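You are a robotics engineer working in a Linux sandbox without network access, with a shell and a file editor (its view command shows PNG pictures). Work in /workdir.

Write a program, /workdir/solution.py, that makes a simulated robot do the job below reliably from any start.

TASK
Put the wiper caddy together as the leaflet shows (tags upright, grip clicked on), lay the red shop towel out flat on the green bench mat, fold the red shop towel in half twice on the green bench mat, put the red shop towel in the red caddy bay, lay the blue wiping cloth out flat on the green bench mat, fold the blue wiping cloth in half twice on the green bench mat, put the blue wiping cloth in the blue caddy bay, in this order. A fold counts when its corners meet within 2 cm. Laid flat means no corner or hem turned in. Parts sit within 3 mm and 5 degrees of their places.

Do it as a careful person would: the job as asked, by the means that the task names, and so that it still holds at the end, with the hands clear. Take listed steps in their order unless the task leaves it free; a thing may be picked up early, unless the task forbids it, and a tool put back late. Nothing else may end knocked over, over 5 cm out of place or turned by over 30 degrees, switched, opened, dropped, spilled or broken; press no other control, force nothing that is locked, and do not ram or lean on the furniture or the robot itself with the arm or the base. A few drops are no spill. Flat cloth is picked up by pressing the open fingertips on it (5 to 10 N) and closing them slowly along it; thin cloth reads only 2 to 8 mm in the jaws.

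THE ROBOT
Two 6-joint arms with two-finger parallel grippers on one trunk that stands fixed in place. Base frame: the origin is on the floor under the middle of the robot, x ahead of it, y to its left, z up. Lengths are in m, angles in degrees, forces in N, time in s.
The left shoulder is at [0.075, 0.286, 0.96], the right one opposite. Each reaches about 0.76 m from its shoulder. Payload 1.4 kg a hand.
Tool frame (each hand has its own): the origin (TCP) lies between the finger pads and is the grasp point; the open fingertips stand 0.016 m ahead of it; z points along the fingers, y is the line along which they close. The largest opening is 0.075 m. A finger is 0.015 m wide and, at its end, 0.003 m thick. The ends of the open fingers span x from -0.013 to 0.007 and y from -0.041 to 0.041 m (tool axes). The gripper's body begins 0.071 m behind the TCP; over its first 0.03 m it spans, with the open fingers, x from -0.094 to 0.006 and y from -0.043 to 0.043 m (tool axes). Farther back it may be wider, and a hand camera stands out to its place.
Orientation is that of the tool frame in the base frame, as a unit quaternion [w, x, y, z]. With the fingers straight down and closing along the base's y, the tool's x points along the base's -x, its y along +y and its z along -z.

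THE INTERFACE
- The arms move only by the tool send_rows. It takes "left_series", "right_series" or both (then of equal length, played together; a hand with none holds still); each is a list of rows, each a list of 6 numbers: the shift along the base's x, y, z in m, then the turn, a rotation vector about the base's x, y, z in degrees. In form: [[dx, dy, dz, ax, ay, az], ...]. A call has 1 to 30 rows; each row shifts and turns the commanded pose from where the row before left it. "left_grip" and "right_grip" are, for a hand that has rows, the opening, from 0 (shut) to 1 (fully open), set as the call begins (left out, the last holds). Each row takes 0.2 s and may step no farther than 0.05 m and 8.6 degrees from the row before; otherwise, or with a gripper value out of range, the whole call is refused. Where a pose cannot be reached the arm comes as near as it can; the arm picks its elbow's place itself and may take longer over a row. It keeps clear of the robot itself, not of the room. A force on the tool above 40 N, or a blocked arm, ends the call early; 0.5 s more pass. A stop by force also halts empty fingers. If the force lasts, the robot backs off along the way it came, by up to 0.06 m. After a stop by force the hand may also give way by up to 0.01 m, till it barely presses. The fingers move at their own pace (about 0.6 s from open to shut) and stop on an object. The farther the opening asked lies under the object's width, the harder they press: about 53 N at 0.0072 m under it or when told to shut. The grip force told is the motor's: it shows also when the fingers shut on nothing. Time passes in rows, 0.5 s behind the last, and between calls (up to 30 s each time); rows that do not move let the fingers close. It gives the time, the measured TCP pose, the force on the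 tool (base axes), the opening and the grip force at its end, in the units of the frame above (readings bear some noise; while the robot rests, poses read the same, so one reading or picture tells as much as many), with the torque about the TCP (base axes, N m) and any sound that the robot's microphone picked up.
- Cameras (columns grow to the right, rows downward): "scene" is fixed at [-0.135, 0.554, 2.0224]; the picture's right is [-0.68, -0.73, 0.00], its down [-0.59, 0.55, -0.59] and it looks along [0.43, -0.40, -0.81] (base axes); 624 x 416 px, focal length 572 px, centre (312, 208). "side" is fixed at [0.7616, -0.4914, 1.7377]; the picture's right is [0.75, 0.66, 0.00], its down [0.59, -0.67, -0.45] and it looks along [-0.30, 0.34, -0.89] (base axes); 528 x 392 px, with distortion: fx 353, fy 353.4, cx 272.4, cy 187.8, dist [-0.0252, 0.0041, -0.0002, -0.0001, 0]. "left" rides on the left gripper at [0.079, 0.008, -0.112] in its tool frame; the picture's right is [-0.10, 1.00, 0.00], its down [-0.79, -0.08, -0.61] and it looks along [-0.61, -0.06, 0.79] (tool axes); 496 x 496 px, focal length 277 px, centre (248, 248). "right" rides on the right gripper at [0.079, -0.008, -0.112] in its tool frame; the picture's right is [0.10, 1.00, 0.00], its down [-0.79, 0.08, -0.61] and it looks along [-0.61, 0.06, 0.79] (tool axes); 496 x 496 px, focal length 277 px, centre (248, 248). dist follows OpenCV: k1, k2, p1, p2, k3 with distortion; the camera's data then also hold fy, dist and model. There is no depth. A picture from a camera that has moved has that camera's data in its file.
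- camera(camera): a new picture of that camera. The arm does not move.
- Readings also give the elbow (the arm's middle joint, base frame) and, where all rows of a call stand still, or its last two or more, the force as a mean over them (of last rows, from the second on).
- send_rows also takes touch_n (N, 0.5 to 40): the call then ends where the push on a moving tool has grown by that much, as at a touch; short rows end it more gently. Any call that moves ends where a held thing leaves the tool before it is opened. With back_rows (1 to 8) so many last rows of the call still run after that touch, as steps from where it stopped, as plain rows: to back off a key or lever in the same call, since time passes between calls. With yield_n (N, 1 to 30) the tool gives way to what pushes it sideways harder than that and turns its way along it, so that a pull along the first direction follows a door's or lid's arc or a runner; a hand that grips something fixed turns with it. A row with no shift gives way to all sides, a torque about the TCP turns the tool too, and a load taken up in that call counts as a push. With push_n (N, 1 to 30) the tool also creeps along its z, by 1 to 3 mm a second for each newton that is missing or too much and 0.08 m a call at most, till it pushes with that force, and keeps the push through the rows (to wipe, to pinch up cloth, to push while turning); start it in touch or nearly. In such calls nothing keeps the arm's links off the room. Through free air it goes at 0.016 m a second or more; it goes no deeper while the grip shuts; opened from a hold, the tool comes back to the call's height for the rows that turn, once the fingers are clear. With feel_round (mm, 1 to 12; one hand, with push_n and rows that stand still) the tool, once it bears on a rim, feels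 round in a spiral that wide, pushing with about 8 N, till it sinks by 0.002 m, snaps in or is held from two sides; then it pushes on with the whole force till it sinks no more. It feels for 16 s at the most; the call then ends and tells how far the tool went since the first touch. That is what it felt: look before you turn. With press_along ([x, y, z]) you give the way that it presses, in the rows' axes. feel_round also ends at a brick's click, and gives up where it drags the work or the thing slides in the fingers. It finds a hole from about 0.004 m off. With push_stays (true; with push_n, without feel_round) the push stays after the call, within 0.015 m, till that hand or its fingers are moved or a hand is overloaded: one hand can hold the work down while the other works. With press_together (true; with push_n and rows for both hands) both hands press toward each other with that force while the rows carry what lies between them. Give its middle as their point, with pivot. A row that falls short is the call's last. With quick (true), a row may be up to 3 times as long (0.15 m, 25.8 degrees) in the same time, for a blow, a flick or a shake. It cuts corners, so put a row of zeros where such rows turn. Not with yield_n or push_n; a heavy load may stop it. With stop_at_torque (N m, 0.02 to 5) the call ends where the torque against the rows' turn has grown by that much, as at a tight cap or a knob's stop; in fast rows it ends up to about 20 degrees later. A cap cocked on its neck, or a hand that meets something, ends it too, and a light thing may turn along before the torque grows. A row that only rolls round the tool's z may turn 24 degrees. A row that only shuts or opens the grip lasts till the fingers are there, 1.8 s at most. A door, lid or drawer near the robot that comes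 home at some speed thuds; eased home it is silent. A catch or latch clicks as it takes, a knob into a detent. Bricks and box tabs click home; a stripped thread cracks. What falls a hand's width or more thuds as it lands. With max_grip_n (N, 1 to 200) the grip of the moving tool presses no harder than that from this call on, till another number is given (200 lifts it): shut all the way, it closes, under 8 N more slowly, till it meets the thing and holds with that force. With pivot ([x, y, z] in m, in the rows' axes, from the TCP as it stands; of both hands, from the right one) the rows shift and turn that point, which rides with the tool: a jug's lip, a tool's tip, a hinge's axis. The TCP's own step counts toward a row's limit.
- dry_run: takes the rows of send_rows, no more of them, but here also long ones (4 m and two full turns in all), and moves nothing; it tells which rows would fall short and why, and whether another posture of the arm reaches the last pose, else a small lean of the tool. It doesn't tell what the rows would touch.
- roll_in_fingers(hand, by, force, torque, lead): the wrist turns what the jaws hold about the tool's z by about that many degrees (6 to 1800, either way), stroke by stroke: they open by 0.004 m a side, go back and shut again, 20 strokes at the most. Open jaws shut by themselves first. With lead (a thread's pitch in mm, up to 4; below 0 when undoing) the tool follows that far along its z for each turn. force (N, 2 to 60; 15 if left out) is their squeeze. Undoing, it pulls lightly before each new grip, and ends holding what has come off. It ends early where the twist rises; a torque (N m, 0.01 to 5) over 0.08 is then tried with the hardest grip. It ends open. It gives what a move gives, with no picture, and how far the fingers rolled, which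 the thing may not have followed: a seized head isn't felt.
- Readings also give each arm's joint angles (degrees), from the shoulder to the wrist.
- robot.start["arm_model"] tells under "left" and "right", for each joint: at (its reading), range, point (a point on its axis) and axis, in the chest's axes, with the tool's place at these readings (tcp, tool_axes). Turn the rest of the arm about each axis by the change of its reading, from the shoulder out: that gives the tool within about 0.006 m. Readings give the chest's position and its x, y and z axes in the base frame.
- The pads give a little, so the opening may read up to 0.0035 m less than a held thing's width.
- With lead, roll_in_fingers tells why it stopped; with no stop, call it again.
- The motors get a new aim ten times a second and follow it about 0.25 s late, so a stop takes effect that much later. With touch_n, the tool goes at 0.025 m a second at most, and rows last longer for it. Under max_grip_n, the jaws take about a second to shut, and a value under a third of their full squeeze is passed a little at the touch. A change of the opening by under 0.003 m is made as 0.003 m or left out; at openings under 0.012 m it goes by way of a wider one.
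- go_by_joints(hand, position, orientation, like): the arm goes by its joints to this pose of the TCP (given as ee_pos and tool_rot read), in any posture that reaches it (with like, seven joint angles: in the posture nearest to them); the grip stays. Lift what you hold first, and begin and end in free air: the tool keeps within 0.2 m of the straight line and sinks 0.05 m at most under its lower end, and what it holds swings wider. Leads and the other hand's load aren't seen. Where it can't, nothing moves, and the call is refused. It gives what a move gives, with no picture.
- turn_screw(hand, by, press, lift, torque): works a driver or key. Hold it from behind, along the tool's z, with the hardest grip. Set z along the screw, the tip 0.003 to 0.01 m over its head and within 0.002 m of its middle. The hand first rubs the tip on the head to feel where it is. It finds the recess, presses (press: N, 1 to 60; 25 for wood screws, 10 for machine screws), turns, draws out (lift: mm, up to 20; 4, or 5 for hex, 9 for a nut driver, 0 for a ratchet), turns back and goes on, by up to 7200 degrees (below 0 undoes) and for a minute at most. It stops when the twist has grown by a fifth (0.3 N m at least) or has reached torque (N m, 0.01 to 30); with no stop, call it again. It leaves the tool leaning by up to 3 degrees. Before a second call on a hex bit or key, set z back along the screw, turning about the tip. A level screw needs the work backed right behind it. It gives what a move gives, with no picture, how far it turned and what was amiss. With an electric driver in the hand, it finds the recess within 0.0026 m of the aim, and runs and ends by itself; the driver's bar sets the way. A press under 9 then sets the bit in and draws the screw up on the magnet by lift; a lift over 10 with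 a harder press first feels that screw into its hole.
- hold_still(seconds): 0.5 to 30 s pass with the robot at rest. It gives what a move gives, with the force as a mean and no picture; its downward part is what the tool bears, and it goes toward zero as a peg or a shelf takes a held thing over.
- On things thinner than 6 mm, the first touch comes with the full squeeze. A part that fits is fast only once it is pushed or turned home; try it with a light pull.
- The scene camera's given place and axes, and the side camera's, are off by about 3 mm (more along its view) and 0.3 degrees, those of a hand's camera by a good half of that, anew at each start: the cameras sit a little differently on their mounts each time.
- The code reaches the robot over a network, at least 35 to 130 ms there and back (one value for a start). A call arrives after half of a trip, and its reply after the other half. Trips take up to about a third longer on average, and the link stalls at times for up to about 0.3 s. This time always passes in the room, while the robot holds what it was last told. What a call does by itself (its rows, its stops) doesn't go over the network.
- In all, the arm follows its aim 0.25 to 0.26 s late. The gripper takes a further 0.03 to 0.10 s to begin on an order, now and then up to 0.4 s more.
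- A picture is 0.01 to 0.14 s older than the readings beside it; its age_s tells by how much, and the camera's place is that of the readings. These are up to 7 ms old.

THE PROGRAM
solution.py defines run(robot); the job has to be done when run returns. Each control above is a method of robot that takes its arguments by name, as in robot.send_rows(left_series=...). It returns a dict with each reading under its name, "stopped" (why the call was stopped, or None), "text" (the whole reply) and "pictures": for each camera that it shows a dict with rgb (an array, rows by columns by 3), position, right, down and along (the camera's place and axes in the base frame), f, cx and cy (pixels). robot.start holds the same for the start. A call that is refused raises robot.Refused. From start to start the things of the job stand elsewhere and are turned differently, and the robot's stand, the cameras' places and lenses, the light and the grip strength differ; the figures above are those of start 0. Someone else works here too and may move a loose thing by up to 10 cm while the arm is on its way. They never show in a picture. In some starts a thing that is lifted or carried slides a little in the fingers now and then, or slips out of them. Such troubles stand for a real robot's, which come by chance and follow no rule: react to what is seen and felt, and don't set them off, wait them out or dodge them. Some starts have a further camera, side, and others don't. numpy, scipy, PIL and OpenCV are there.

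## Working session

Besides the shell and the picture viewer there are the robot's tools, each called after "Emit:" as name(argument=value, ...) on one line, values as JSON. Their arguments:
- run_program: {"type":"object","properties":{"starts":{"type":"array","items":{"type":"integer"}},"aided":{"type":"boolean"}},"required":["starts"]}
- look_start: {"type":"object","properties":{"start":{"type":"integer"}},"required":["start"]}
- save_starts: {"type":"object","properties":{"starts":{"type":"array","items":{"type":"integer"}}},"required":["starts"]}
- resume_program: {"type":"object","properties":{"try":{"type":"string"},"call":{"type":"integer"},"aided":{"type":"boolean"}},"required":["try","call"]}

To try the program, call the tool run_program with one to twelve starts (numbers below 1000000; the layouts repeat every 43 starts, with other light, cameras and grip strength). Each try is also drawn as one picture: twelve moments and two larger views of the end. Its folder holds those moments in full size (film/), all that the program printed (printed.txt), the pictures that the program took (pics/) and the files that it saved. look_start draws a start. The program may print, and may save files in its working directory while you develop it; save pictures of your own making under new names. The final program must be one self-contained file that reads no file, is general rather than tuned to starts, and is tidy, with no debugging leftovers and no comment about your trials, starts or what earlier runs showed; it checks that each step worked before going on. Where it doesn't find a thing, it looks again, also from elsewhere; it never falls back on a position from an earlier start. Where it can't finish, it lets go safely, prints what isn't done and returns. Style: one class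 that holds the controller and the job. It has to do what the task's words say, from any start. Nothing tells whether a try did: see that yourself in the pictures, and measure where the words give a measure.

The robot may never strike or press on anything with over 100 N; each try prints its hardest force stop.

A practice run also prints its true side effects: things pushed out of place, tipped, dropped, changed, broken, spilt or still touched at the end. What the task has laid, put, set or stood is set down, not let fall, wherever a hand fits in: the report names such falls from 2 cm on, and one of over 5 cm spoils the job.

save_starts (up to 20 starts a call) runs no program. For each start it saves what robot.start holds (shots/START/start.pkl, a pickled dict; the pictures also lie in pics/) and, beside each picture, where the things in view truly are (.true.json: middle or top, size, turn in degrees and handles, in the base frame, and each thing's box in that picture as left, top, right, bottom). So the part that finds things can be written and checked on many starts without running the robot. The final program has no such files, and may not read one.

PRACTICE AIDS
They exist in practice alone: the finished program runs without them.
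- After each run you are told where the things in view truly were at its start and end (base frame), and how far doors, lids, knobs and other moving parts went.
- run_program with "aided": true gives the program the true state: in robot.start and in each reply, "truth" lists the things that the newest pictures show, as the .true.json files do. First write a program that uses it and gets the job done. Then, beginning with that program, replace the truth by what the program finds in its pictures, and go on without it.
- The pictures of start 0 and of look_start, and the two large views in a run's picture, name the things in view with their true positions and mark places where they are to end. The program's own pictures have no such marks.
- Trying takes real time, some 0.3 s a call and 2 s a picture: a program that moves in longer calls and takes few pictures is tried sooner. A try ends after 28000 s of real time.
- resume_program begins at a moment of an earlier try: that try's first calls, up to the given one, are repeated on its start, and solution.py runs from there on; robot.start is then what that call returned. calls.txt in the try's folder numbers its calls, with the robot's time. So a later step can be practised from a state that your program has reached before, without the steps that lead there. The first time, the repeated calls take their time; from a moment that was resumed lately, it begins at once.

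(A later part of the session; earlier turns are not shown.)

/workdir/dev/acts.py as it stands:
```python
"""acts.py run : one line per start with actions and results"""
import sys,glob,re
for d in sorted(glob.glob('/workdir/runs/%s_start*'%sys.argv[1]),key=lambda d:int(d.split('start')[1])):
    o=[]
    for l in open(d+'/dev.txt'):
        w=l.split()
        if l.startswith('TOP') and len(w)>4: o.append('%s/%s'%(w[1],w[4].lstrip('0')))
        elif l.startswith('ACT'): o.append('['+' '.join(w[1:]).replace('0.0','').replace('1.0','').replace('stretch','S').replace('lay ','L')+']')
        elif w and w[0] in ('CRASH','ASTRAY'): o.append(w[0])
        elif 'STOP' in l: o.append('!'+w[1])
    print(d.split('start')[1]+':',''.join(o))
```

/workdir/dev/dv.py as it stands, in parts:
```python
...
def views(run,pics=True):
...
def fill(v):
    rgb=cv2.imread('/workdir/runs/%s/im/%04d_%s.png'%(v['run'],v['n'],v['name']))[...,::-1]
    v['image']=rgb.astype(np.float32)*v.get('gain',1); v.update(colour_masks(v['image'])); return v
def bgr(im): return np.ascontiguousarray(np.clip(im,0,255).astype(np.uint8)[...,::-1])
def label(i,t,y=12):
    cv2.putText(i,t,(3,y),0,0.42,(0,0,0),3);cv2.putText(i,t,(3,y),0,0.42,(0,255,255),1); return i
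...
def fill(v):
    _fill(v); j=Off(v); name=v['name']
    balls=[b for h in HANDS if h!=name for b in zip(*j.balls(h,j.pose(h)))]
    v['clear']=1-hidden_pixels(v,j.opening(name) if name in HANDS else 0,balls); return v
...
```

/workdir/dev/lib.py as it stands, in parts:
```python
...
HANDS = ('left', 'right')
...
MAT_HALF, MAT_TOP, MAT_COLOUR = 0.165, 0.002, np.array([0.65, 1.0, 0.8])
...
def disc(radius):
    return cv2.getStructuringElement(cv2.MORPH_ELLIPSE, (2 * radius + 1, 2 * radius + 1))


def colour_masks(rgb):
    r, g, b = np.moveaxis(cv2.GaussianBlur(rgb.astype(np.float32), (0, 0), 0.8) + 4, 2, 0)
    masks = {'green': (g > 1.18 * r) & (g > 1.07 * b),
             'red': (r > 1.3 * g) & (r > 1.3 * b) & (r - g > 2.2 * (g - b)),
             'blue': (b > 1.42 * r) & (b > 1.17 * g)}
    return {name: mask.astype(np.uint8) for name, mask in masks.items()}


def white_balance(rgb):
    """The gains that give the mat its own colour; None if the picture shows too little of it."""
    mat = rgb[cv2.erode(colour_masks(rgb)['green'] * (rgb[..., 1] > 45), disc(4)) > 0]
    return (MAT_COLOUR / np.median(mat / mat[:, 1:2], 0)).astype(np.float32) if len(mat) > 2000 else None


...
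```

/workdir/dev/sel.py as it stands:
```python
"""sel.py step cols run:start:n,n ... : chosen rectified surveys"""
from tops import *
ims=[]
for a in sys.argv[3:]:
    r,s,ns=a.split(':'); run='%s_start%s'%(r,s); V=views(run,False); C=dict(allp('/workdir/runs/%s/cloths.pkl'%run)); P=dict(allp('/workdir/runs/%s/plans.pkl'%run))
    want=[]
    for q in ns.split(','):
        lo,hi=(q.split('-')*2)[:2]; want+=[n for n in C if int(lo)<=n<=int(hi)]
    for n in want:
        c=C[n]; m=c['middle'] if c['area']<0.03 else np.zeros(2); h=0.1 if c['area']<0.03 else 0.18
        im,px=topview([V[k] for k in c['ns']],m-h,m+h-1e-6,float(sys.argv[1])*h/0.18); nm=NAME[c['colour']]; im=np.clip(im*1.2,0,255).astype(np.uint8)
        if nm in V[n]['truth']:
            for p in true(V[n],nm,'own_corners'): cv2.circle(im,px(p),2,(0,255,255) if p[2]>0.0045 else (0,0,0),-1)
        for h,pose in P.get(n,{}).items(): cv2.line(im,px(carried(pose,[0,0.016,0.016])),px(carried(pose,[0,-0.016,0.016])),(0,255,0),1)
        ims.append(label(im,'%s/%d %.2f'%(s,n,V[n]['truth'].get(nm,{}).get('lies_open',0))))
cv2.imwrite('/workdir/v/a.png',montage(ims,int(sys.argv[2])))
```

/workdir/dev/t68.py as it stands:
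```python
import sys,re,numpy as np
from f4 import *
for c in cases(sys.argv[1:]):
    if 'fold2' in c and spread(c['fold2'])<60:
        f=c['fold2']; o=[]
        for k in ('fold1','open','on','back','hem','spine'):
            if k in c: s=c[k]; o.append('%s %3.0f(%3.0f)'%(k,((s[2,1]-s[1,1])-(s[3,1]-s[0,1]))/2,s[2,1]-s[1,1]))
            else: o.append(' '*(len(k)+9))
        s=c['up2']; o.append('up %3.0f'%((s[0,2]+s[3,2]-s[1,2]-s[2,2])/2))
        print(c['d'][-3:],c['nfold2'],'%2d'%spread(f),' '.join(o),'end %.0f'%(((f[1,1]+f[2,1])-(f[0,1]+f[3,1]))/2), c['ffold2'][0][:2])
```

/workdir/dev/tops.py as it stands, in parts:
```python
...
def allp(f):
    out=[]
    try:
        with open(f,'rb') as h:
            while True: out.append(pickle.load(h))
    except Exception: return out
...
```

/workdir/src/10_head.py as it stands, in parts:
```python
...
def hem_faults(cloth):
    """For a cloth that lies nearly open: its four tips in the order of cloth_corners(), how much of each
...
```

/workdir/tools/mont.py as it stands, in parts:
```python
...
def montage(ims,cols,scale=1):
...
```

```bash
cd /workdir; python3 dev/acts.py 057; python3 dev/f3.py 057 | cut -c1-200
```

```text
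301: [blue]30/.2342/.18[L-1]56/.21[L-1]69/.29[L1]85/.3[L-1]98/.28[L1]115/.65[L-1]128/.55[L-1]142/.67[L1]159/.71[L-1]171/.8[S 1]179/.93[S -1]186/.95[S 1]195/.93[fold1]207/.5[fold2]241/.26[stow]255/.26[stow][red]279/.26291/.29[L-1]303/.36[L1]322/.37[L-1]340/.84[S 1]347/.97[fold1]359/.54[L-1]372/.86[S 1]382/.92[S -1]391/.95
302: [red]28/.2440/.36[L-1]!unpinch56/.72[S 1]ASTRAY68/.83[L1]84/.74[S -1]92/.77[S 1]ASTRAY104/.87[P -1]114/.89[P 1]124/.89[C 1]136/.75[S -1]!slide146/.96[S 1]155/.99[fold1]!follow167/.5[fold2]207/.45[L-1]222/.85[S 1]231/1.0[S -1]241/.99[fold1]!follow253/.5[fold2]301/.27[L-1]313/.26[L1]332/.44[L-1]351/.43[L1]373/.4[L-1]388/.79[C 1]399/.64[C -1]409/.66
303: [blue]30/.2442/.22[L-1]54/.4[L-1]66/.37[L-1]79/.34[L-1]91/.36[L-1]103/.35[L-1]115/.34[L-1]128/.47[L1]144/.78[C -1]153/.77[C 1]164/.75[S -1]173/.99[S 1]182/.99[fold1]194/.51[L-1]207/.85[S 1]216/.97[S -1]226/1.0[fold1]238/.5[L-1]251/.79[S 1]260/.94[S -1]270/.99[fold1]282/.49[fold2]310/.27[stow]ASTRAY[red]336/.25348/.31[L-1]363/.35[L1]380/.74[S -1]390/.89[S 1]399/.94[P -1]409/.98[fold1]421/.5[fold2]462/.27[L-1]478/.51
304: [red]31/.2543/.37[L-1]56/.52[L-1]69/.54[L1]85/.67[L-1]103/.67[L-1]116/.66[L1]132/.78[L-1]145/.78[C 1]156/.72[L1]171/.74[S -1]181/.98[fold1]193/.5[fold2]235/.26[stow][blue]261/.23273/.28[L-1]286/.35[L1]303/.5[L-1]318/.73[L1]334/.78[C -1]343/.73[S 1]352/.97[S -1]362/.99[P 1]371/.99[C 1]382/.8[S -1]392/.98[S 1]401/1.0
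309: [blue]30/.2542/.24[L-1]56/.45[L1]71/.62[L-1]86/.77[L1]100/.77[L-1]114/.8[S 1]123/.99[fold1]135/.48[fold2]167/.47[L-1]181/.85[S 1]190/1.0[fold1]202/.51[fold2]244/.26[L-1]256/.58[L1]278/.77[C -1]286/.76[S 1]293/1.0[fold1]305/.5[fold2]333/.25[stow][red]357/.28369/.31[L-1]384/.64[L1]!unpinch400/.72[S -1]408/.78[S 1]417/.91[L-1]!unpinch430/.86
317: [blue]28/.2140/.33[L1]55/.62[L-1]67/.73[L1]86/.65[L-1]99/.67[L1]117/.65[L-1]129/.61[L-1]147/.58[L1]162/.62[L-1]175/.76[L1]191/.77[C -1]199/.73[S 1]209/.85[S -1]219/.96[K 1]229/.97[C -1]238/.79[S 1]247/.99[S -1]256/1.0[K 1]268/.96[P 1]278/.96[C 1]289/.82[S -1]299/.99[S 1]308/.99[L-1]325/.81[S 1]334/.94[C -1]343/.79[S 1]352/.97[S -1]361/.99[K 1]373/.97[P 1]382/.97[C -1]392/.78[S 1]401/.89
318: [red]28/.2640/.26[L-1]53/.26[L1]72/.43[L-1]!pinch84/.44[L-1]97/.48[L-1]110/.76[L-1]124/.75[S 1]132/.86[S -1]140/.87[L1]156/.84[S -1]166/.98[fold1]178/.5[fold2]220/.25[L-1]233/.43[L1]251/.43[L-1]263/.59[L1]277/.6[L-1]291/.79[C 1]302/.74[S -1]312/.94[S 1]321/.98[fold1]333/.51[fold2]375/.27[stow][blue]401/.27413/.41
319: [blue]30/.2742/.35[L-1]!pinch56/.36[L-1]79/.43[L1]94/.4[L1]109/.55[L-1]123/.68[L1]138/.83[L-1]151/.76[S 1]161/.94[S -1]171/.97[P 1]181/.95[P -1]190/.97[C 1]201/.81[S -1]211/.97[S 1]220/1.0[C -1]229/.82[S 1]238/.99[S -1]248/.97[L1]264/.8[S -1]274/1.0[S 1]283/1.0[P 1]293/.97[P -1]303/.99[C 1]314/.81[S -1]324/.98[S 1]333/.98[C -1]342/.79[S 1]351/.98[S -1]361/.98[L-1]375/.84[S 1]384/.99
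320: [red]28/.2340/.32[L1]54/.44[L-1]70/.53[L-1]85/.49[L1]100/.78[S -1]!slide110/.96[S 1]119/1.0[S -1]129/1.0[fold1]141/.5[L-1]154/.83[S 1]163/1.0[fold1]175/.49[L-1]188/.8[S 1]198/.87[C -1]207/.79[S 1]216/.98[S -1]226/1.0[fold1]238/.5[L-1]!unpinch251/.84[S 1]261/.88[S -1]271/.94[P -1]280/.99[fold1]292/.5[fold2]331/.25[L-1]343/.4[L1]!unpinch362/.53[L-1]375/.82[C 1]386/.81[C -1]396/.76
322: [red]30/.2942/.4[L-1]56/.43[L1]72/.34[L-1]84/.36[L1]100/.38[L1]113/.55[L-1]126/.68[L1]141/.62[C -1]151/.77[L-1]165/.8[S 1]172/.98[fold1]184/.51[L1]!unpinch199/.5[L-1]218/.45[L1]!unpinch236/.65[L-1]254/.72[S 1]261/.93[S -1]269/.94[L1]!unpinch282/.82[C -1]292/.8[S 1]299/.89[S -1]307/1.0[fold1]319/.52[L1]!unpinch334/.47[L-1]348/.48[L1]!unpinch364/.8[L-1]376/.77[L1]!unpinch391/.75
326: [red]28/.2540/.22[L1]55/.36[L-1]69/.67[L1]86/.83[S -1]96/.99[fold1]108/.5[L-1]122/.84[S 1]132/.98[fold1]144/.49[L1]159/.48[L-1]172/.41[L1]191/.53[L-1]!unpinch205/.82[S 1]215/.94[S -1]223/.97[P -1]231/.96[C 1]243/.82[S -1]251/.96[S 1]261/.97[fold1]273/.5[fold2]310/.47[L-1]324/.84[S 1]334/.97[S -1]344/.99[fold1]356/.5[fold2]400/.24[stow][blue]426/.23438/.31
328: [red]30/.2742/.37[L-1]57/.5[L1]71/.73[S -1]79/.85[C 1]88/.65[S -1]96/.94[L-1]118/.57[L-1]131/.66[L1]143/.72[L-1]157/.73[S 1]164/.86[L1]177/.77[S -1]185/.86[S 1]192/.88[L-1]206/.74[S 1]214/.79[S -1]222/.83[L1]243/.81[S -1]251/.91[S 1]!slide258/.94[C -1]267/.79[L1]280/.8[S -1]288/.88[S 1]297/.94[P -1]305/.96[C -1]314/.74[S 1]321/.96[L1]336/.87[S -1]344/.91[S 1]351/.94[C -1]360/.78[S 1]367/.98[S -1]375/.96[K 2]385/.95
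301 207 F1 [ 2 15] R [ 1  2 -1] L [ 3  4 14] [[136,272,133,274],[2,3,4,1],7]  -> fold2  from [[-2,0,-1,-1],[5,2,7,11],[5,5,4,7]]
301 241    F2 [14 17] [[136,138,139,128],[2,1,8,1],5]  H4.4/0 S2.9 -> stow
301 255       BAY [14 16]   -> stow
301 255       BAY [13 15]   -> red
301 359 F1 [21 27] R [-24  12   0] L [21  1  0] [[142,272,148,276],[2,2,9,3],7]  -> lay  from [[-1,0,0,-1],[3,10,2,1],[9,7,7,4]]
302 167 F1 [3 7] R [-1  1  7] L [-1  3  0] [[140,277,136,269],[4,6,6,0],4]  -> fold2  from [[0,-1,0,0],[0,2,0,-1],[4,2,2,3]]
302 207    F2 [229 229] [[135,232,139,266],[7,2,1,12],9]  H3.8/4 -> lay
302 253 F1 [6 9] R [1 1 9] L [3 2 5] [[140,278,135,271],[3,5,5,0],4]  -> fold2  from [[2,-1,0,2],[2,-3,2,-1],[4,3,3,5]]
302 301    F2 [19 21] [[151,140,135,131],[8,12,4,1],8]  H2.9/0 S3.2 -> lay
303 194 F1 [12 24] R [7 5 9] L [ 2  5 23] [[135,277,138,276],[2,11,2,2],8]  -> lay  from [[3,3,5,0],[2,3,6,2],[6,6,5,4]]
303 238 F1 [17 25] R [-6  4 15] L [ 1  9 23] [[140,277,129,275],[1,15,9,1],10]  -> lay  from [[4,2,3,0],[3,-1,7,4],[7,5,4,5]]
303 282 F1 [ 9 17] R [7 3 5] L [ -5   0 -16] [[137,277,135,275],[1,6,7,2],5]  -> fold2  from [[2,3,4,1],[6,2,7,3],[5,6,6,3]]
303 310    F2 [20 21] [[138,138,137,128],[5,4,6,2],4]  H4.1/0 S3.4 -> stow
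303 310       BAY [21 22]   -> red
303 421 F1 [ 3 10] R [-2  2  1] L [ -2   2 -10] [[138,275,138,276],[2,4,3,2],3]  -> fold2  from [[1,2,-1,2],[5,8,-2,0],[5,7,3,5]]
303 462    F2 [16 17] [[144,144,137,130],[4,5,7,4],4]  H3.4/0 S3.1 -> lay
304 193 F1 [5 6] R [4 3 0] L [-2  5  2] [[137,274,137,275],[2,3,3,2],2]  -> fold2  from [[1,0,0,2],[1,-2,2,13],[8,2,4,7]]
304 235    F2 [9 9] [[141,137,137,130],[5,4,5,1],3]  H2.4/0 S3.0 -> stow
304 235       BAY [ 9 10]   -> blue
309 135 F1 [10 13] R [-1 13 -1] L [-1  6 -8] [[142,280,132,272],[4,6,5,4],6]  -> fold2  from [[-1,-1,-1,-1],[1,4,-4,2],[7,4,3,5]]
309 167    F2 [240 245] [[137,247,131,271],[11,0,5,3],8]  H1.9/5 -> lay
309 202 F1 [4 8] R [-4  0 -2] L [ 0  7 -3] [[139,278,138,271],[0,6,6,3],5]  -> fold2  from [[1,1,0,-1],[5,6,0,0],[7,7,3,3]]
309 244    F2 [14 16] [[147,138,140,130],[1,8,5,3],6]  H2.6/0 S3.2 -> lay
309 305 F1 [4 7] R [1 3 2] L [-3  2 -6] [[138,275,141,274],[2,3,4,2],3]  -> fold2  from [[-2,-2,2,0],[1,4,-2,0],[3,7,4,4]]
309 333    F2 [17 29] [[137,136,144,130],[3,3,3,4],3]  H3.8/0 S2.9 -> stow
309 333       BAY [13 14]   -> red
318 178 F1 [ 7 10] R [-2  4 -6] L [ 4  9 -1] [[137,277,136,273],[1,5,6,1],4]  -> fold2  from [[-2,-1,-1,0],[-1,0,1,1],[3,4,2,3]]
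318 220    F2 [8 9] [[144,141,132,121],[3,4,8,7],6]  H2.8/0 S1.6 -> lay
318 333 F1 [ 9 17] R [-3  2 -8] L [ -5   0 -16] [[136,273,137,276],[1,8,4,1],5]  -> fold2  from [[1,-3,-2,0],[0,8,2,2],[9,7,3,2]]
318 375    F2 [14 17] [[141,137,135,130],[3,7,6,6],5]  H2.8/0 S1.6 -> stow
318 375       BAY [17 17]   -> blue
320 141 F1 [ 8 20] R [ 0  8 -1] L [10 15 -9] [[137,285,133,270],[1,10,4,1],8]  -> lay  from [[3,4,0,2],[4,8,-4,2],[8,9,3,4]]
320 175 F1 [15 49] R [ 0 15 -1] L [46 13 -9] [[141,280,138,269],[11,14,5,4],9]  -> lay  from [[2,2,-1,2],[1,2,1,1],[5,6,3,4]]
320 238 F1 [ 7 22] R [ 1  7 -2] L [  4  15 -15] [[135,284,139,272],[6,9,6,3],7]  -> lay  from [[3,7,-1,2],[6,1,-2,1],[6,7,4,4]]
320 292 F1 [ 6 21] R [-1  6 -1] L [  4  15 -14] [[135,282,140,269],[1,9,6,3],7]  -> fold2  from [[3,6,0,1],[6,-1,0,12],[6,7,2,4]]
320 331    F2 [32 34] [[141,143,134,132],[8,5,8,6],6]  H3.2/2 S2.7 -> lay
322 184 F1 [ 6 40] R [-20  29  18] L [4 5 0] [[134,270,147,278],[3,1,21,4],15]  -> lay  from [[0,-1,3,-1],[3,8,1,0],[4,4,7,6]]
322 319 F1 [14 33] R [-21  20  16] L [ 1 13  4] [[136,286,148,271],[0,4,25,1],17]  -> lay  from [[1,-1,4,0],[3,-3,6,3],[3,9,3,7]]
326 108 F1 [11 16] R [-1 11 -2] L [11 12  1] [[141,285,138,271],[2,13,4,2],9]  -> lay  from [[-1,0,-1,3],[-4,0,5,4],[4,5,8,8]]
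326 144 F1 [10 15] R [-6  8  0] L [ 9 12  2] [[138,283,137,272],[1,10,4,2],7]  -> lay  from [[1,0,0,1],[4,2,5,1],[4,3,4,4]]
326 273 F1 [4 8] R [-3  3 -1] L [ 5  6 -2] [[137,280,138,273],[1,8,5,3],5]  -> fold2  from [[1,1,1,0],[4,5,6,1],[3,8,4,6]]
326 310    F2 [235 235] [[133,237,137,271],[8,2,1,10],8]  H2.8/0 -> lay
326 356 F1 [4 4] R [-3  3 -1] L [ 2  1 -3] [[138,274,138,275],[3,10,4,3],7]  -> fold2  from [[3,-1,0,1],[4,-1,2,3],[5,3,4,6]]
326 400    F2 [24 27] [[141,136,134,130],[9,7,8,6],6]  H2.8/1 S2.2 -> stow
326 400       BAY [18 21]   -> blue
```

```bash
cd /workdir; for s in 317 319 328 304; do echo == $s; grep -A1 "^TOP" runs/057_start$s/dev.txt | grep -v "^--" | paste - - | awk '$5>0.93' | python3 -c "
import sys,numpy as np
for l in sys.stdin:
    a,b=l.split('\t'); c=np.array(eval(b[b.index('[['):b.index(']]')+2])); c=c[np.argsort(np.arctan2(c[:,1],c[:,0])%(2*np.pi))]
    print(a.split()[1],a.split()[4],a[a.index('[['):a.index(' t=')].replace(' ',''),'z',c[:,2],'len',np.linalg.norm(np.roll(c,-1,0)-c,axis=1).round().astype(int))
"; done
```

```text
== 317
219 0.96 [[-1,14,0,2],[15,-1,14,7],[7,15,5,8]] z [ 8 18  7  3] len [252 261 260 270]
229 0.97 [[-1,11,0,2],[17,7,10,1],[10,14,4,6]] z [ 7 18  7  3] len [257 261 264 273]
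247 0.99 [[0,12,1,1],[13,4,-1,-1],[5,15,4,2]] z [ 7 21  6  3] len [260 261 274 276]
256 1.0 [[0,10,1,1],[14,0,3,-2],[4,12,4,2]] z [ 6 19  7  3] len [262 267 272 276]
268 0.96 [[0,5,0,1],[10,12,1,2],[13,6,4,3]] z [ 7 11  7  3] len [263 261 273 274]
278 0.96 [[0,5,-1,1],[14,11,3,0],[12,11,4,3]] z [ 6 11  7  3] len [260 262 271 274]
299 0.99 [[1,5,0,1],[16,1,1,4],[6,14,6,4]] z [ 6 17  7  3] len [257 258 273 272]
308 0.99 [[0,12,0,1],[15,2,-1,1],[4,16,4,4]] z [ 6 17  7  3] len [258 258 274 276]
334 0.94 [[0,10,0,2],[24,4,3,6],[6,11,4,5]] z [ 8 16  5  3] len [248 250 271 269]
352 0.97 [[0,13,1,2],[22,7,2,1],[5,16,4,5]] z [ 6 17  6  3] len [252 251 271 275]
361 0.99 [[0,12,-2,3],[14,-4,1,2],[4,15,6,3]] z [ 8 19  6  3] len [260 264 273 274]
373 0.97 [[-1,4,-1,2],[10,10,3,4],[14,8,4,3]] z [ 8 10  5  3] len [262 261 271 272]
382 0.97 [[1,15,-1,3],[15,12,6,-2],[13,12,3,4]] z [7 9 5 3] len [260 260 270 276]
== 319
161 0.94 [[3,-2,-1,1],[13,7,34,13],[5,5,4,9]] z [ 3  9  3 13] len [274 275 242 265]
171 0.97 [[3,0,-1,-4],[17,7,4,22],[5,4,11,7]] z [ 3  9  3 14] len [274 272 267 258]
181 0.95 [[1,0,0,2],[18,7,7,15],[3,3,11,6]] z [ 3 11  3 12] len [273 271 271 260]
190 0.97 [[2,0,0,0],[16,7,4,10],[5,3,4,5]] z [ 3 10  3  8] len [273 272 276 267]
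211 0.97 [[1,0,0,0],[20,5,6,6],[6,3,4,5]] z [3 8 3 9] len [273 273 273 268]
220 1.0 [[2,1,0,-1],[18,4,3,1],[4,5,3,4]] z [3 8 3 8] len [274 275 278 274]
238 0.99 [[2,0,0,-2],[15,12,5,3],[5,5,5,6]] z [3 7 3 8] len [272 270 275 273]
248 0.97 [[2,1,0,-2],[16,9,9,7],[4,6,4,4]] z [3 5 3 8] len [270 275 271 268]
274 1.0 [[1,-1,-1,-1],[13,3,6,2],[4,1,4,2]] z [3 6 3 6] len [276 278 274 273]
283 1.0 [[2,0,-1,-1],[15,3,5,0],[3,3,2,4]] z [3 6 3 6] len [277 278 277 275]
293 0.97 [[0,0,0,-3],[15,6,12,2],[3,3,2,4]] z [3 7 3 6] len [274 276 268 270]
303 0.99 [[0,-1,0,-1],[14,6,8,1],[4,2,2,2]] z [3 7 3 6] len [273 275 273 275]
324 0.98 [[1,1,0,-2],[17,6,7,4],[6,2,3,2]] z [3 5 3 8] len [273 273 271 269]
333 0.98 [[0,2,0,-1],[13,7,19,-1],[4,3,4,5]] z [3 5 3 7] len [274 275 260 277]
351 0.98 [[1,4,-1,-1],[16,13,5,0],[6,6,4,3]] z [3 8 3 6] len [271 271 275 274]
361 0.98 [[1,1,-1,-2],[18,4,8,1],[3,5,2,3]] z [3 6 3 6] len [271 277 273 271]
384 0.99 [[0,0,0,-1],[18,10,5,0],[4,3,2,2]] z [3 6 3 6] len [267 271 273 275]
== 328
96 0.94 [[1,1,24,6],[-2,24,25,19],[7,21,16,8]] z [15  4 15  3] len [270 241 236 257]
258 0.94 [[2,4,9,-1],[1,23,18,5],[5,11,13,9]] z [ 3 11  3  9] len [273 255 227 273]
297 0.94 [[4,3,4,-1],[6,23,21,6],[6,13,12,4]] z [ 3 11  3  4] len [269 248 241 272]
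305 0.96 [[2,3,7,1],[10,26,4,6],[6,10,17,5]] z [3 8 3 5] len [263 248 253 272]
321 0.96 [[3,3,22,-1],[6,28,31,1],[5,25,14,4]] z [ 3 11 10  3] len [269 238 231 276]
351 0.94 [[1,2,10,2],[5,29,25,2],[4,12,17,7]] z [ 3 11  6  3] len [271 250 222 275]
367 0.98 [[1,2,2,3],[7,19,9,5],[5,9,12,4]] z [ 3 11  3  3] len [270 253 263 271]
375 0.96 [[1,-1,8,3],[10,1,14,4],[4,12,6,3]] z [3 7 3 3] len [265 261 256 272]
385 0.95 [[1,-1,16,2],[14,12,21,4],[4,15,13,4]] z [3 7 4 3] len [263 253 249 271]
== 304
181 0.98 [[1,0,0,2],[1,-2,2,13],[8,2,4,7]] z [3 4 3 7] len [275 277 272 262]
352 0.97 [[0,10,-1,-1],[29,9,0,1],[6,17,5,5]] z [ 3 26  8  8] len [260 252 275 272]
362 0.99 [[2,4,-1,-2],[18,0,-4,0],[4,13,4,4]] z [ 3 20  3 11] len [269 269 275 275]
371 0.99 [[1,4,-1,-2],[13,4,-4,0],[6,10,4,3]] z [ 3 21  3 11] len [269 266 275 276]
392 0.98 [[0,4,-1,-1],[15,2,2,2],[6,10,5,7]] z [ 3 19  3  8] len [269 266 273 271]
401 1.0 [[1,4,-1,-2],[14,1,-6,-1],[5,12,3,3]] z [ 3 20  3  9] len [270 270 278 275]
```

```bash
cd /workdir/dev; python3 sel.py 0.0012 5 057:317:219,229,256,268,299 057:319:171,220,274,283,351 057:320:129,163,226,280 057:322:307
```

```text
(no output)
```

View /workdir/v/a.png

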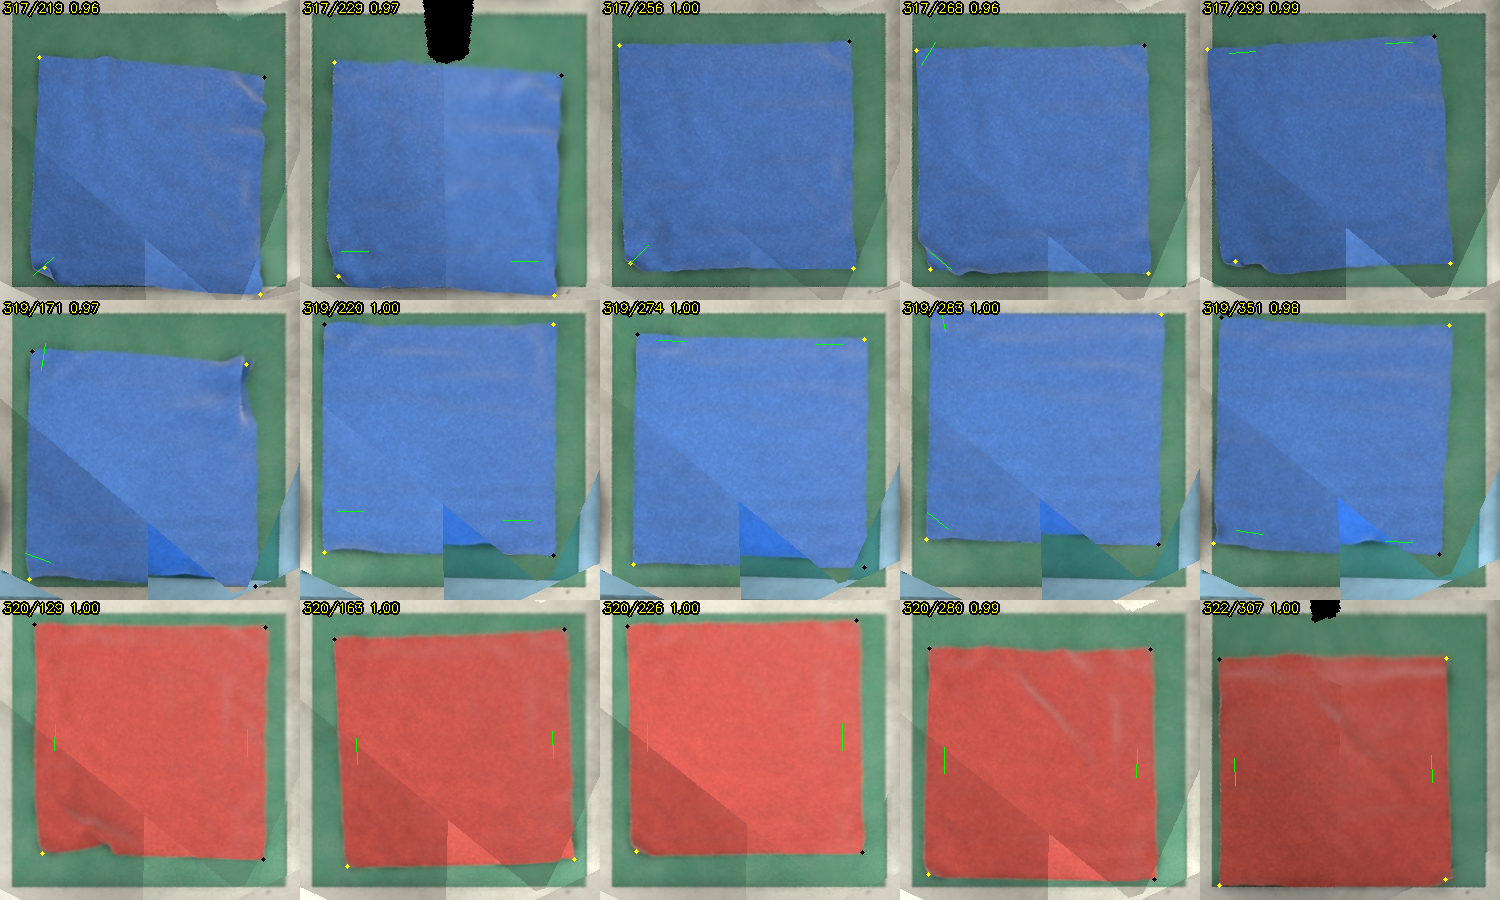

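```bash
cd /workdir/dev; cat tops.py | head -50; cat > t71.py <<'E'
from tops import *
import sys
run,s,ns=sys.argv[1].split(':'); d='/workdir/runs/%s_start%s'%(run,s)
C=dict(allp(d+'/cloths.pkl')); T=[]
for n in map(int,ns.split(',')):
    c=C[n]; print(c['ns'],(hem_faults(c)[0]*1000).round().tolist())
E
python3 t71.py 057:319:274,283; grep -A1 "^TOP 274\|^TOP 283" ../runs/057_start319/dev.txt | grep HANG
```

```text
"""tops.py run starts... : rectified surveys, one row per start (robot at the bottom)"""
from dv import *
def allp(f):
    out=[]
    try:
        with open(f,'rb') as h:
            while True: out.append(pickle.load(h))
    except Exception: return out
def topview(vs,lo=(-0.24,-0.21),hi=(0.21,0.24),step=0.002):
    G=level_grid(lo,hi,step,CLOTH_TOP)[::-1,::-1]; im=np.zeros(G.shape); best=np.full(G.shape[:2],9.0)
    for v in vs:
        if 'image' not in v: fill(v)
        px=project(v,G); d=np.where(sample(v['clear'].astype(np.float32),px)>0.99,length(G-v['camera'][0]),9.0)
        m=d<best; im[m]=sample(v['image'],px)[m]; best=np.minimum(best,d)
    px=lambda p:(int((G[0,0,1]-p[1])/step),int((G[0,0,0]-p[0])/step))
    return bgr(im),px
if __name__=='__main__':
    rows=[]; step=float(sys.argv[2]); N=int(sys.argv[3])
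    for s in sys.argv[4:]:
        run='%s_start%s'%(sys.argv[1],s); V=views(run,False); C=allp('/workdir/runs/%s/cloths.pkl'%run); P=dict(allp('/workdir/runs/%s/plans.pkl'%run)); row=[]
        for n,c in C:
            ns=c.get('ns') or [k for k in V if n-5<=k<=n and 'tool' in V[k] and V[k]['tool'][0][2]>0.15]
            im,px=topview([V[k] for k in ns],step=step); nm=NAME[c['colour']]
            if nm in V[n]['truth']:
                for k,p in enumerate(true(V[n],nm,'own_corners')): cv2.circle(im,px(p),2,[(0,255,255),(255,255,255),(0,0,0),(255,0,255)][k],-1)
            for h,pose in P.get(n,{}).items(): cv2.line(im,px(carried(pose,[0,0.016,0.016])),px(carried(pose,[0,-0.016,0.016])),(0,255,0),1)
            row.append(label(im,'%s/%d %.2f'%(s,n,V[n]['truth'].get(nm,{}).get('lies_open',0))))
        rows+=row+[row[0]*0]*(-len(row)%N)
    cv2.imwrite('/workdir/v/a.png',montage(rows,N))
[271, 272, 274] [[137.0, 132.0], [-120.0, 137.0], [-133.0, -129.0], [131.0, -136.0]]
[280, 281, 283] [[163.0, 139.0], [-92.0, 145.0], [-106.0, -121.0], [159.0, -131.0]]
HANG top [[132, -139, 6], [-142, -139, 3], [-138, 139, 6], [138, 134, 3]] [273. 274. 276. 278. 388. 391.]
HANG top [[162, -135, 6], [-115, -131, 3], [-109, 147, 6], [168, 140, 3]] [275. 277. 277. 278. 391. 392.]
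```

```bash
cd /workdir/dev; cat > t72.py <<'E'
from tops import *
run,s,ns=sys.argv[1].split(':'); V=views('%s_start%s'%(run,s),False); T=[]
for n in map(int,ns.split(',')):
    v=V[n]; fill(v); im=bgr(v['image'])
    for k,col in (('blue',(0,255,255)),('red',(0,255,255)),('clear',(255,0,255))): cv2.drawContours(im,cv2.findContours(v[k],cv2.RETR_LIST,cv2.CHAIN_APPROX_NONE)[0],-1,col,1)
    T.append(label(im,'%d %s'%(n,v['name']))); print(v['gain'],v['camera'][0],v['focus'])
cv2.imwrite('/workdir/v/a.png',montage(T,3))
E
python3 t72.py 057:319:271,272,274
```

```text
[1.0329 1.     0.9455] [-0.2227  0.1755  0.4195] [277.1 277.1]
1 [-0.2141 -0.1761  0.4111] [277.1 277.1]
[1.0329 1.     0.9455] [-0.0855  0.1143  0.341 ] [277.1 277.1]
```

View /workdir/v/a.png

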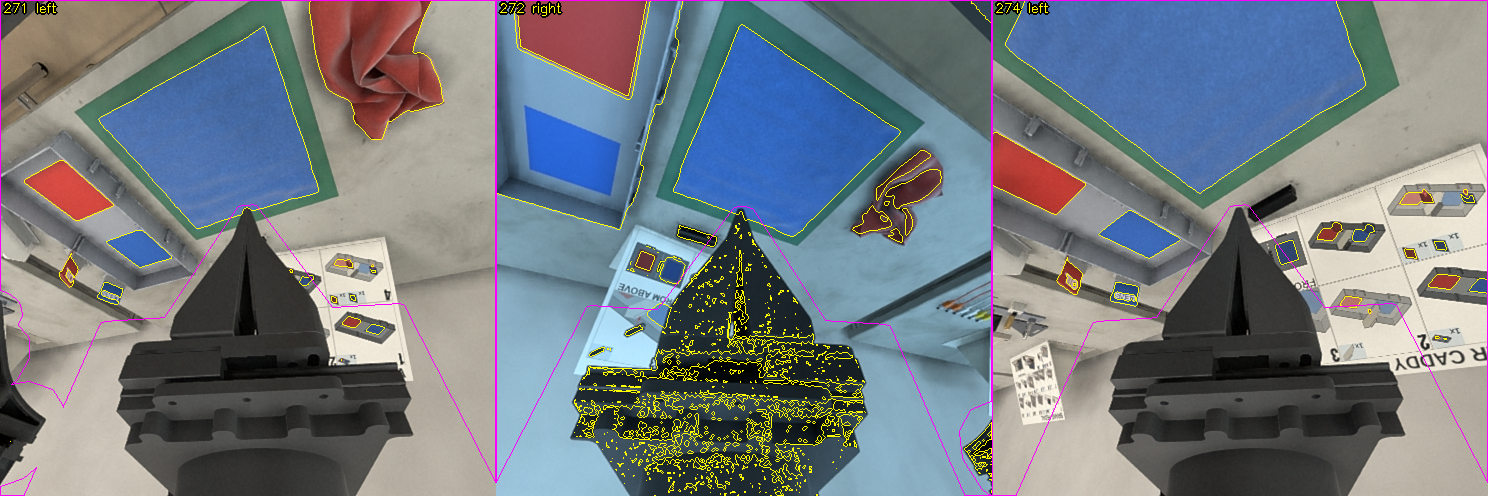

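```bash
cd /workdir/dev; python3 f4.py 057; python3 t68.py 057; grep -h VAR ../runs/057_start*/dev.txt | tr '\n' ' '; grep -h "STOP" ../runs/057_start*/dev.txt | cut -c1-230; cat > t73.py <<'E'
from lib import *
import glob
def new(rgb):
    shine=rgb.min(2); light=rgb[(shine>=np.percentile(shine,75))&(rgb.max(2)<250)].astype(float)+1
    grey=np.median(light/light[:,1:2],0)
    mat = rgb[cv2.erode(colour_masks(rgb/grey)['green'] * (rgb[..., 1] > 45), disc(4)) > 0]
    return grey,len(mat),(MAT_COLOUR / np.median(mat / mat[:, 1:2], 0)) if len(mat)>2000 else None
R=[]
for d in sorted(glob.glob('/workdir/runs/05[0-7]_start*')+glob.glob('/workdir/runs/04[2-8]_start*')):
    for cam in ('left','right','scene','side'):
        fs=[f for f in sorted(glob.glob(d+'/pics/*_%s.png'%cam)) if '000_' not in f][:1]
        for f in fs:
            rgb=cv2.imread(f)[...,::-1]; o=white_balance(rgb); g,n,w=new(rgb)
            if w is not None: R.append(np.r_[w,w*g])
            if (o is None)!=(w is None) or o is not None and abs(o-w).max()>0.02 or w is None and cam in HANDS: print(f[14:],o,g.round(2),n,w)
R=np.array(R); print(len(R),np.percentile(R,[0,2,50,98,100],axis=0).round(2))
E
python3 t73.py
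```

```text
301 241 F1 top-bot R  -1, -2,  1 L   3,  4, 14 | F2 17 	   0,-10, 3   2,  2, 5  -1,  2, 7   0, -2,18 | bay 15	  1, -4, 5  -1,  2, 8  -3,  2, 9   2, -2,20
302 301 F1 top-bot R   1,  1,  9 L   3,  2,  5 | F2 21 	   6, -2, 3   2,  2, 4  -2,  3, 5 -14, -5,10 
303 310 F1 top-bot R   7,  3,  5 L   5,  0, 16 | F2 21 	   1,  0, 3  -1,  5, 3  -5,  0, 3   3,  0,22 | bay 22	  0, -3, 5   0,  5, 5  -2,  1, 6   6, -1,25
303 462 F1 top-bot R  -2,  2,  1 L   2, -2, 10 | F2 17 	   2, -3, 3  -2,  3, 4   2,  5, 6  -4, -6,17 
304 235 F1 top-bot R  -4, -3,  0 L  -2,  5,  2 | F2 9 	   1,  0, 3   3,  0, 5  -1,  4, 7  -6,  0, 8 | bay 10	 -2, -4, 5   2,  1, 7   2,  2, 9  -2, -1,15
309 244 F1 top-bot R   4,  0,  2 L   0, -7,  3 | F2 16 	  -8,-10, 3   3,  2, 3  -2,  3, 5   2, -2, 9 
309 333 F1 top-bot R   1,  3,  2 L   3, -2,  6 | F2 29 	  14, -4, 3   0,  2, 4 -14,  2, 4   0, -2,10 | bay 14	  0, -6, 5   2,  4, 9 -10,  2,11   0, -2,17
318 220 F1 top-bot R   2, -4,  6 L  -4, -9,  1 | F2 9 	  -5, -2, 3   3,  2, 4  -1,  2, 3   1, -4, 8 
318 375 F1 top-bot R   3, -2,  8 L   5,  0, 16 | F2 17 	  -2, -2, 3   2,  4, 3  -6,  2, 3   4, -2,15 | bay 17	 -4, -4, 5   4,  4, 5  -4,  2, 5   6, -2,18
320 331 F1 top-bot R   1, -6,  1 L  -4,-15, 14 | F2 34 	  14, -2, 3   2,  2, 3  -2,  2, 6  -6,-26,17 
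326 400 F1 top-bot R   3, -3,  1 L  -2, -1,  3 | F2 27 	  -8,  1,10   8,  6,11   6,-12,24  -6, -1,32 | bay 21	 -3, -3, 9  14,  3, 9   1,  1,22  -1, -1,23
301 241 17 fold1  -3(268)                                         hem   0(241) spine  -1(235) up   6 end 8 [136, 138]
302 301 21 fold1  -0(275) open   0(247) on   0(247) back  -2(247) hem  -2(243) spine   0(240) up   8 end 6 [151, 140]
303 310 21 fold1   2(274)                                         hem   2(234) spine   2(231) up   4 end 2 [138, 138]
303 462 17 fold1   2(276) open   0(240) on   0(240) back  -2(240) hem   0(232) spine   2(235) up   8 end 8 [144, 144]
304 235  9 fold1  -4(268) open   0(246) on   0(246) back  -2(246) hem  -2(241) spine  -2(236) up   4 end 2 [141, 137]
309 244 16 fold1   4(277) open   0(244) on   0(244) back  -4(244) hem   2(242) spine   1(234) up   6 end 8 [147, 138]
309 333 29 fold1   2(278)                                         hem   3(241) spine   4(236) up  11 end 5 [137, 136]
318 220  9 fold1   2(277) open   3(248) on   3(248) back   2(248) hem   3(247) spine   4(243) up   7 end 6 [144, 141]
318 375 17 fold1  -1(266) open   2(242) on   2(242) back   0(242) hem  -0(242) spine   1(239) up   3 end 5 [141, 137]
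320 331 34 fold1   4(278) open  10(241) on  10(241) back   8(241) hem  14(230) spine  12(228) up  20 end 16 [141, 143]
326 400 27 fold1  -1(271) open   2(243) on   2(243) back  -0(243) hem  -1(237) spine   6(233) up   6 end -3 [141, 136]
VAR 0.007 0.025 VAR 0.01 0.015 VAR 0.01 0.025 VAR 0.007 0.015 VAR 0.007 0.025 VAR 0.007 0.025 VAR 0.01 0.015 VAR 0.01 0.025 VAR 0.007 0.015 VAR 0.01 0.015 VAR 0.01 0.015 VAR 0.007 0.015 52 unpinch 1r 8s t=90 | l [-148.6, 128.3, 26.1] e[-15.1, 5.0, 9.0] F[-4.2, 1.3, 13.6] op 39.7/0 | r [-139.2, -119.1, 29.0] e[-16.6, 0.9, 18.0] F[0.5, 0.0, 0.4] op 40.0/0  STOP None
140 slide 2r 4s t=248 | l [-118.8, 106.6, 21.9] e[72.9, -29.3, 18.1] F[7.8, -1.1, 11.0] op 64.4/0 | r [-111.7, -85.0, 25.2] e[59.6, 17.1, 15.7] F[6.2, -0.3, 9.9] op 64.4/1  STOP None
162 follow 12r 14s t=289 | l [48.7, 135.4, 31.9] e[17.8, -9.1, 8.4] F[1.1, -0.9, 1.3] op 2.3/54 | r [29.8, -110.2, 31.8] e[-3.0, 1.4, 7.8] F[2.5, 1.7, -1.0] op 2.0/54  STOP stopped in row 12 (left hand): the force on the tool pass
248 follow 12r 12s t=422 | l [52.2, 130.6, 34.2] e[20.1, -13.7, 16.8] F[-3.6, 1.1, -0.1] op 2.3/23 | r [29.2, -109.1, 28.8] e[-5.5, 2.3, 2.9] F[1.0, 0.0, 0.9] op 2.3/22  STOP stopped in row 12 (left hand): the force on the tool pa
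394 unpinch 1r 5s t=655 | l [134.1, 122.2, 26.2] e[13.7, -16.5, 21.5] F[0.0, 0.1, -0.2] op 40.0/0 | r [121.1, -122.5, 21.3] e[-2.5, 8.9, 12.5] F[-1.0, 0.6, 3.7] op 40.0/0  STOP None
426 unpinch 1r 4s t=714 | l [-100.6, 124.7, 25.6] e[4.3, -18.3, 11.5] F[0.2, -0.3, 0.2] op 40.0/0 | r [-108.0, -126.4, 21.4] e[-7.0, 5.8, 3.1] F[-1.8, 0.2, 4.9] op 40.0/0  STOP None
76 pinch 4r 7s t=146 | l [133.1, 142.6, 42.5] e[-2.4, -0.9, -7.3] F[0.9, -0.7, 0.0] op 2.4/11 | r [10.2, -36.2, 50.6] e[1.7, -1.2, -0.8] F[2.1, 1.6, -0.6] op 0.0/40  STOP stopped in row 4 (right hand): the held thing left the tool
50 pinch 3r 7s t=88 | l [-14.6, 153.5, 49.4] e[-1.4, -1.4, -2.0] F[1.1, -1.0, -1.3] op 2.1/52 | r [-22.8, -33.9, 49.7] e[-2.4, 0.2, -1.7] F[-1.0, -1.8, -0.5] op 0.0/40  STOP stopped in row 3 (right hand): the held thing left the t
104 slide 2r 2s t=193 | l [-120.7, 89.3, 21.1] e[65.1, -42.5, 17.0] F[6.4, -1.9, 11.8] op 64.1/0 | r [-122.2, -102.4, 23.6] e[32.7, 9.8, 8.7] F[7.1, 1.1, 10.6] op 63.5/0  STOP None
247 unpinch 1r 6s t=464 | l [-126.6, 130.6, 26.8] e[11.1, -18.9, 10.5] F[-0.5, 0.4, 1.2] op 40.0/0 | r [-128.0, -125.6, 22.5] e[3.8, 4.5, 6.9] F[0.6, -0.8, 4.5] op 40.0/0  STOP None
356 unpinch 1r 7s t=644 | l [130.3, 126.0, 26.2] e[19.0, -16.3, 20.5] F[0.2, 0.1, 0.7] op 39.6/0 | r [129.8, -127.4, 22.1] e[11.1, 8.7, 21.9] F[0.3, 1.5, 4.9] op 39.6/0  STOP None
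193 unpinch 1r 5s t=360 | l [131.0, 133.5, 28.0] e[19.1, -7.8, 25.1] F[0.1, -0.1, -0.3] op 40.0/0 | r [123.5, -121.5, 22.2] e[6.8, 10.8, 12.7] F[-0.7, 0.1, 3.5] op 39.7/0  STOP None
232 unpinch 1r 6s t=433 | l [123.1, 124.1, 28.3] e[9.2, -13.1, 21.6] F[-1.3, -0.3, -0.3] op 39.7/0 | r [135.0, -118.2, 20.9] e[18.8, 15.0, 12.1] F[1.4, 1.3, 2.9] op 39.7/0  STOP None
278 unpinch 1r 5s t=519 | l [124.8, 132.3, 28.7] e[13.3, -7.8, 23.0] F[0.0, 0.0, 0.4] op 40.0/0 | r [126.5, -122.8, 22.1] e[9.5, 8.7, 10.1] F[0.9, 0.4, 0.1] op 40.0/0  STOP None
328 unpinch 1r 4s t=603 | l [130.6, 130.4, 27.7] e[18.5, -6.9, 23.4] F[-2.1, 1.4, 0.1] op 40.3/0 | r [127.2, -125.1, 24.8] e[10.2, 7.6, 10.7] F[0.5, 0.4, -0.4] op 40.0/0  STOP None
360 unpinch 1r 5s t=666 | l [127.0, 119.3, 24.2] e[13.4, -13.2, 16.5] F[1.9, -0.5, 0.9] op 40.0/0 | r [123.8, -119.1, 21.4] e[8.4, 12.7, 15.2] F[0.4, 1.9, 1.7] op 39.7/0  STOP None
385 unpinch 1r 4s t=723 | l [124.0, 124.2, 28.1] e[10.7, -9.3, 22.0] F[-0.2, 0.2, 0.4] op 40.0/0 | r [125.9, -120.2, 22.4] e[17.3, 12.6, 16.1] F[1.3, 0.9, 4.1] op 40.3/0  STOP None
201 unpinch 1r 4s t=384 | l [-97.9, 113.1, 28.4] e[6.4, -24.5, 17.1] F[-0.2, -0.4, 0.7] op 39.8/0 | r [-118.3, -114.9, 27.9] e[-34.1, 8.5, 16.3] F[-0.8, 0.2, 0.6] op 26.8/0  STOP stopped in row 1 (right hand): the force on the too
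254 slide 6r 7s t=483 | l [144.9, 114.6, 19.7] e[-11.2, -28.8, 17.1] F[0.8, -1.1, 1.1] op 64.1/0 | r [141.8, -94.2, 19.5] e[-14.5, 3.4, 9.4] F[-0.5, 1.4, 2.2] op 63.7/0  STOP stopped in row 6 (right hand): the force on the tool pa
047_start141/pics/003_side.png [1.0189189 1.        1.0126582] [1.01 1.   0.94] 1998 None
055_start277/pics/003_side.png None [1.08 1.   0.88] 2143 [0.94404762 1.         1.09      ]
055_start279/pics/002_scene.png None [1.04 1.   0.93] 2059 [0.98484848 1.         1.02727273]
057_start319/pics/017_right.png None [0.79 1.   1.11] 41427 [1.37065217 1.         0.82580645]
471 [[0.88 1.   0.83 0.96 1.   0.91]
 [0.91 1.   0.93 0.97 1.   0.92]
 [0.99 1.   1.   1.02 1.   0.94]
 [1.08 1.   1.09 1.05 1.   0.95]
 [1.37 1.   1.11 1.08 1.   0.96]]
```

```bash
cd /workdir/runs; grep -h -A1 "STOP None" 057_start*/dev.txt | grep ">>" | cut -c1-420 | head -5; grep -B4 -A3 "^162 follow" 057_start302/dev.txt | cut -c1-330; grep -B3 -A3 "^232 unpinch" 057_start322/dev.txt | cut -c1-250
```

```text
    >> ["right hand out of reach, approached as far as the arm can: row 1 (row 1: the arm can't take that pose from this posture; short by 0.0 m and 3.0 degrees)"]
    >> ["left hand out of reach, approached as far as the arm can: row 2 (row 2: the arm would meet the robot's body; short by 0.008 m and 0.0 degrees)"]
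    >> ["left hand out of reach, approached as far as the arm can: row 1 (row 1: the arm can't take that pose from this posture; short by 0.0 m and 4.0 degrees)"]
    >> ["left hand out of reach, approached as far as the arm can: row 1 (row 1: the arm can't take that pose from this posture; short by 0.0 m and 3.0 degrees)"]
    >> ["left hand out of reach, approached as far as the arm can: row 2 (row 2: the arm would meet the robot's body; short by 0.008 m and 0.0 degrees)"]
158 nip 1r 5s t=281 | l [27.6, 132.7, 21.9] e[18.1, -3.1, 22.9] F[0.8, -0.2, 10.2] op 2.0/53 | r [31.3, -111.6, 24.6] e[13.2, 3.2, 27.3] F[-1.0, 0.0, 10.2] op 2.0/54  
159 fold_once 3r 4s t=282 | l [33.5, 132.1, 46.4] e[2.6, 3.1, -4.8] F[2.2, -1.3, -0.2] op 2.0/54 | r [33.5, -111.7, 48.5] e[1.0, -1.6, -2.4] F[-0.7, 0.3, -0.8] op 2.0/54  
160 follow 12r 9s t=285 | l [-122.6, 145.6, 152.2] e[5.0, 0.2, -1.1] F[1.4, -1.6, 0.0] op 2.0/54 | r [-126.2, -107.8, 153.5] e[1.2, 4.0, 1.1] F[2.1, 1.3, -0.2] op 2.0/54  
HANG up1 [[-128, -119, 9], [-150, -112, 10], [-112, 151, 9], [-111, 153, 11]] [  3.  23. 266. 268. 270. 273.]
162 follow 12r 14s t=289 | l [48.7, 135.4, 31.9] e[17.8, -9.1, 8.4] F[1.1, -0.9, 1.3] op 2.3/54 | r [29.8, -110.2, 31.8] e[-3.0, 1.4, 7.8] F[2.5, 1.7, -1.0] op 2.0/54  STOP stopped in row 12 (left hand): the force on the tool passed its limit at 40 N (the readings are from after the stop); the commanded pose is now the measured 
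    >> ['stopped in row 12 (left hand): the force on the tool passed its limit at 40 N (the readings are from after the stop); the commanded pose is now the measured one']
163 follow 2r 4s t=290 | l [77.0, 126.1, 27.0] e[46.1, -13.5, 2.6] F[-11.5, 3.8, 2.4] op 15.4/0 | r [31.1, -108.8, 28.4] e[-2.3, -1.3, 1.2] F[-0.5, -0.9, 0.2] op 16.2/0  
164 follow 6r 4s t=292 | l [55.2, 139.1, 124.5] e[6.0, -0.1, 3.4] F[4.2, -0.7, -1.2] op 16.2/0 | r [49.4, -107.4, 116.1] e[-1.5, 0.2, -2.9] F[3.6, 1.8, 0.7] op 16.2/0  
PINCH width 0.245 [0.0017, 0.0017] 1 {'left': np.float64(-91.24437529587006), 'right': np.float64(103.75562470393498)}
230 follow 16r 19s t=430 | l [124.2, 127.4, 31.2] e[1.3, -5.8, 2.0] F[-4.1, -0.1, 0.8] op 1.7/55 | r [121.1, -122.8, 25.8] e[0.7, 7.5, 0.7] F[-1.0, 1.0, -0.2] op 1.7/55  
231 press 5r 7s t=432 | l [121.3, 127.5, 24.4] e[7.5, -9.3, 17.5] F[0.3, -1.2, 5.4] op 1.7/56 | r [124.6, -120.6, 19.6] e[8.3, 12.8, 11.2] F[3.1, 3.3, 2.8] op 1.7/55  
232 unpinch 1r 6s t=433 | l [123.1, 124.1, 28.3] e[9.2, -13.1, 21.6] F[-1.3, -0.3, -0.3] op 39.7/0 | r [135.0, -118.2, 20.9] e[18.8, 15.0, 12.1] F[1.4, 1.3, 2.9] op 39.7/0  STOP None
    >> ["left hand out of reach, approached as far as the arm can: row 1 (row 1: the arm can't take that pose from this posture; short by 0.0 m and 3.0 degrees)"]
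233 lift_off 4r 5s t=435 | l [121.4, 126.8, 84.5] e[-1.4, 3.7, -3.7] F[-3.7, 0.8, -0.1] op 39.7/0 | r [142.3, -114.2, 88.0] e[7.5, 4.1, 6.9] F[2.4, 1.2, -0.2] op 39.7/0  
234 survey 12r 3s t=438 | l [-131.1, 132.0, 327.7] e[-1.8, 1.1, -2.4] F[0.2, 0.1, -0.9] op 0.0/42 | r [-126.4, -130.1, 329.8] e[3.2, 0.5, -0.2] F[-0.8, -0.3, -1.6] op 0.0/42  
```

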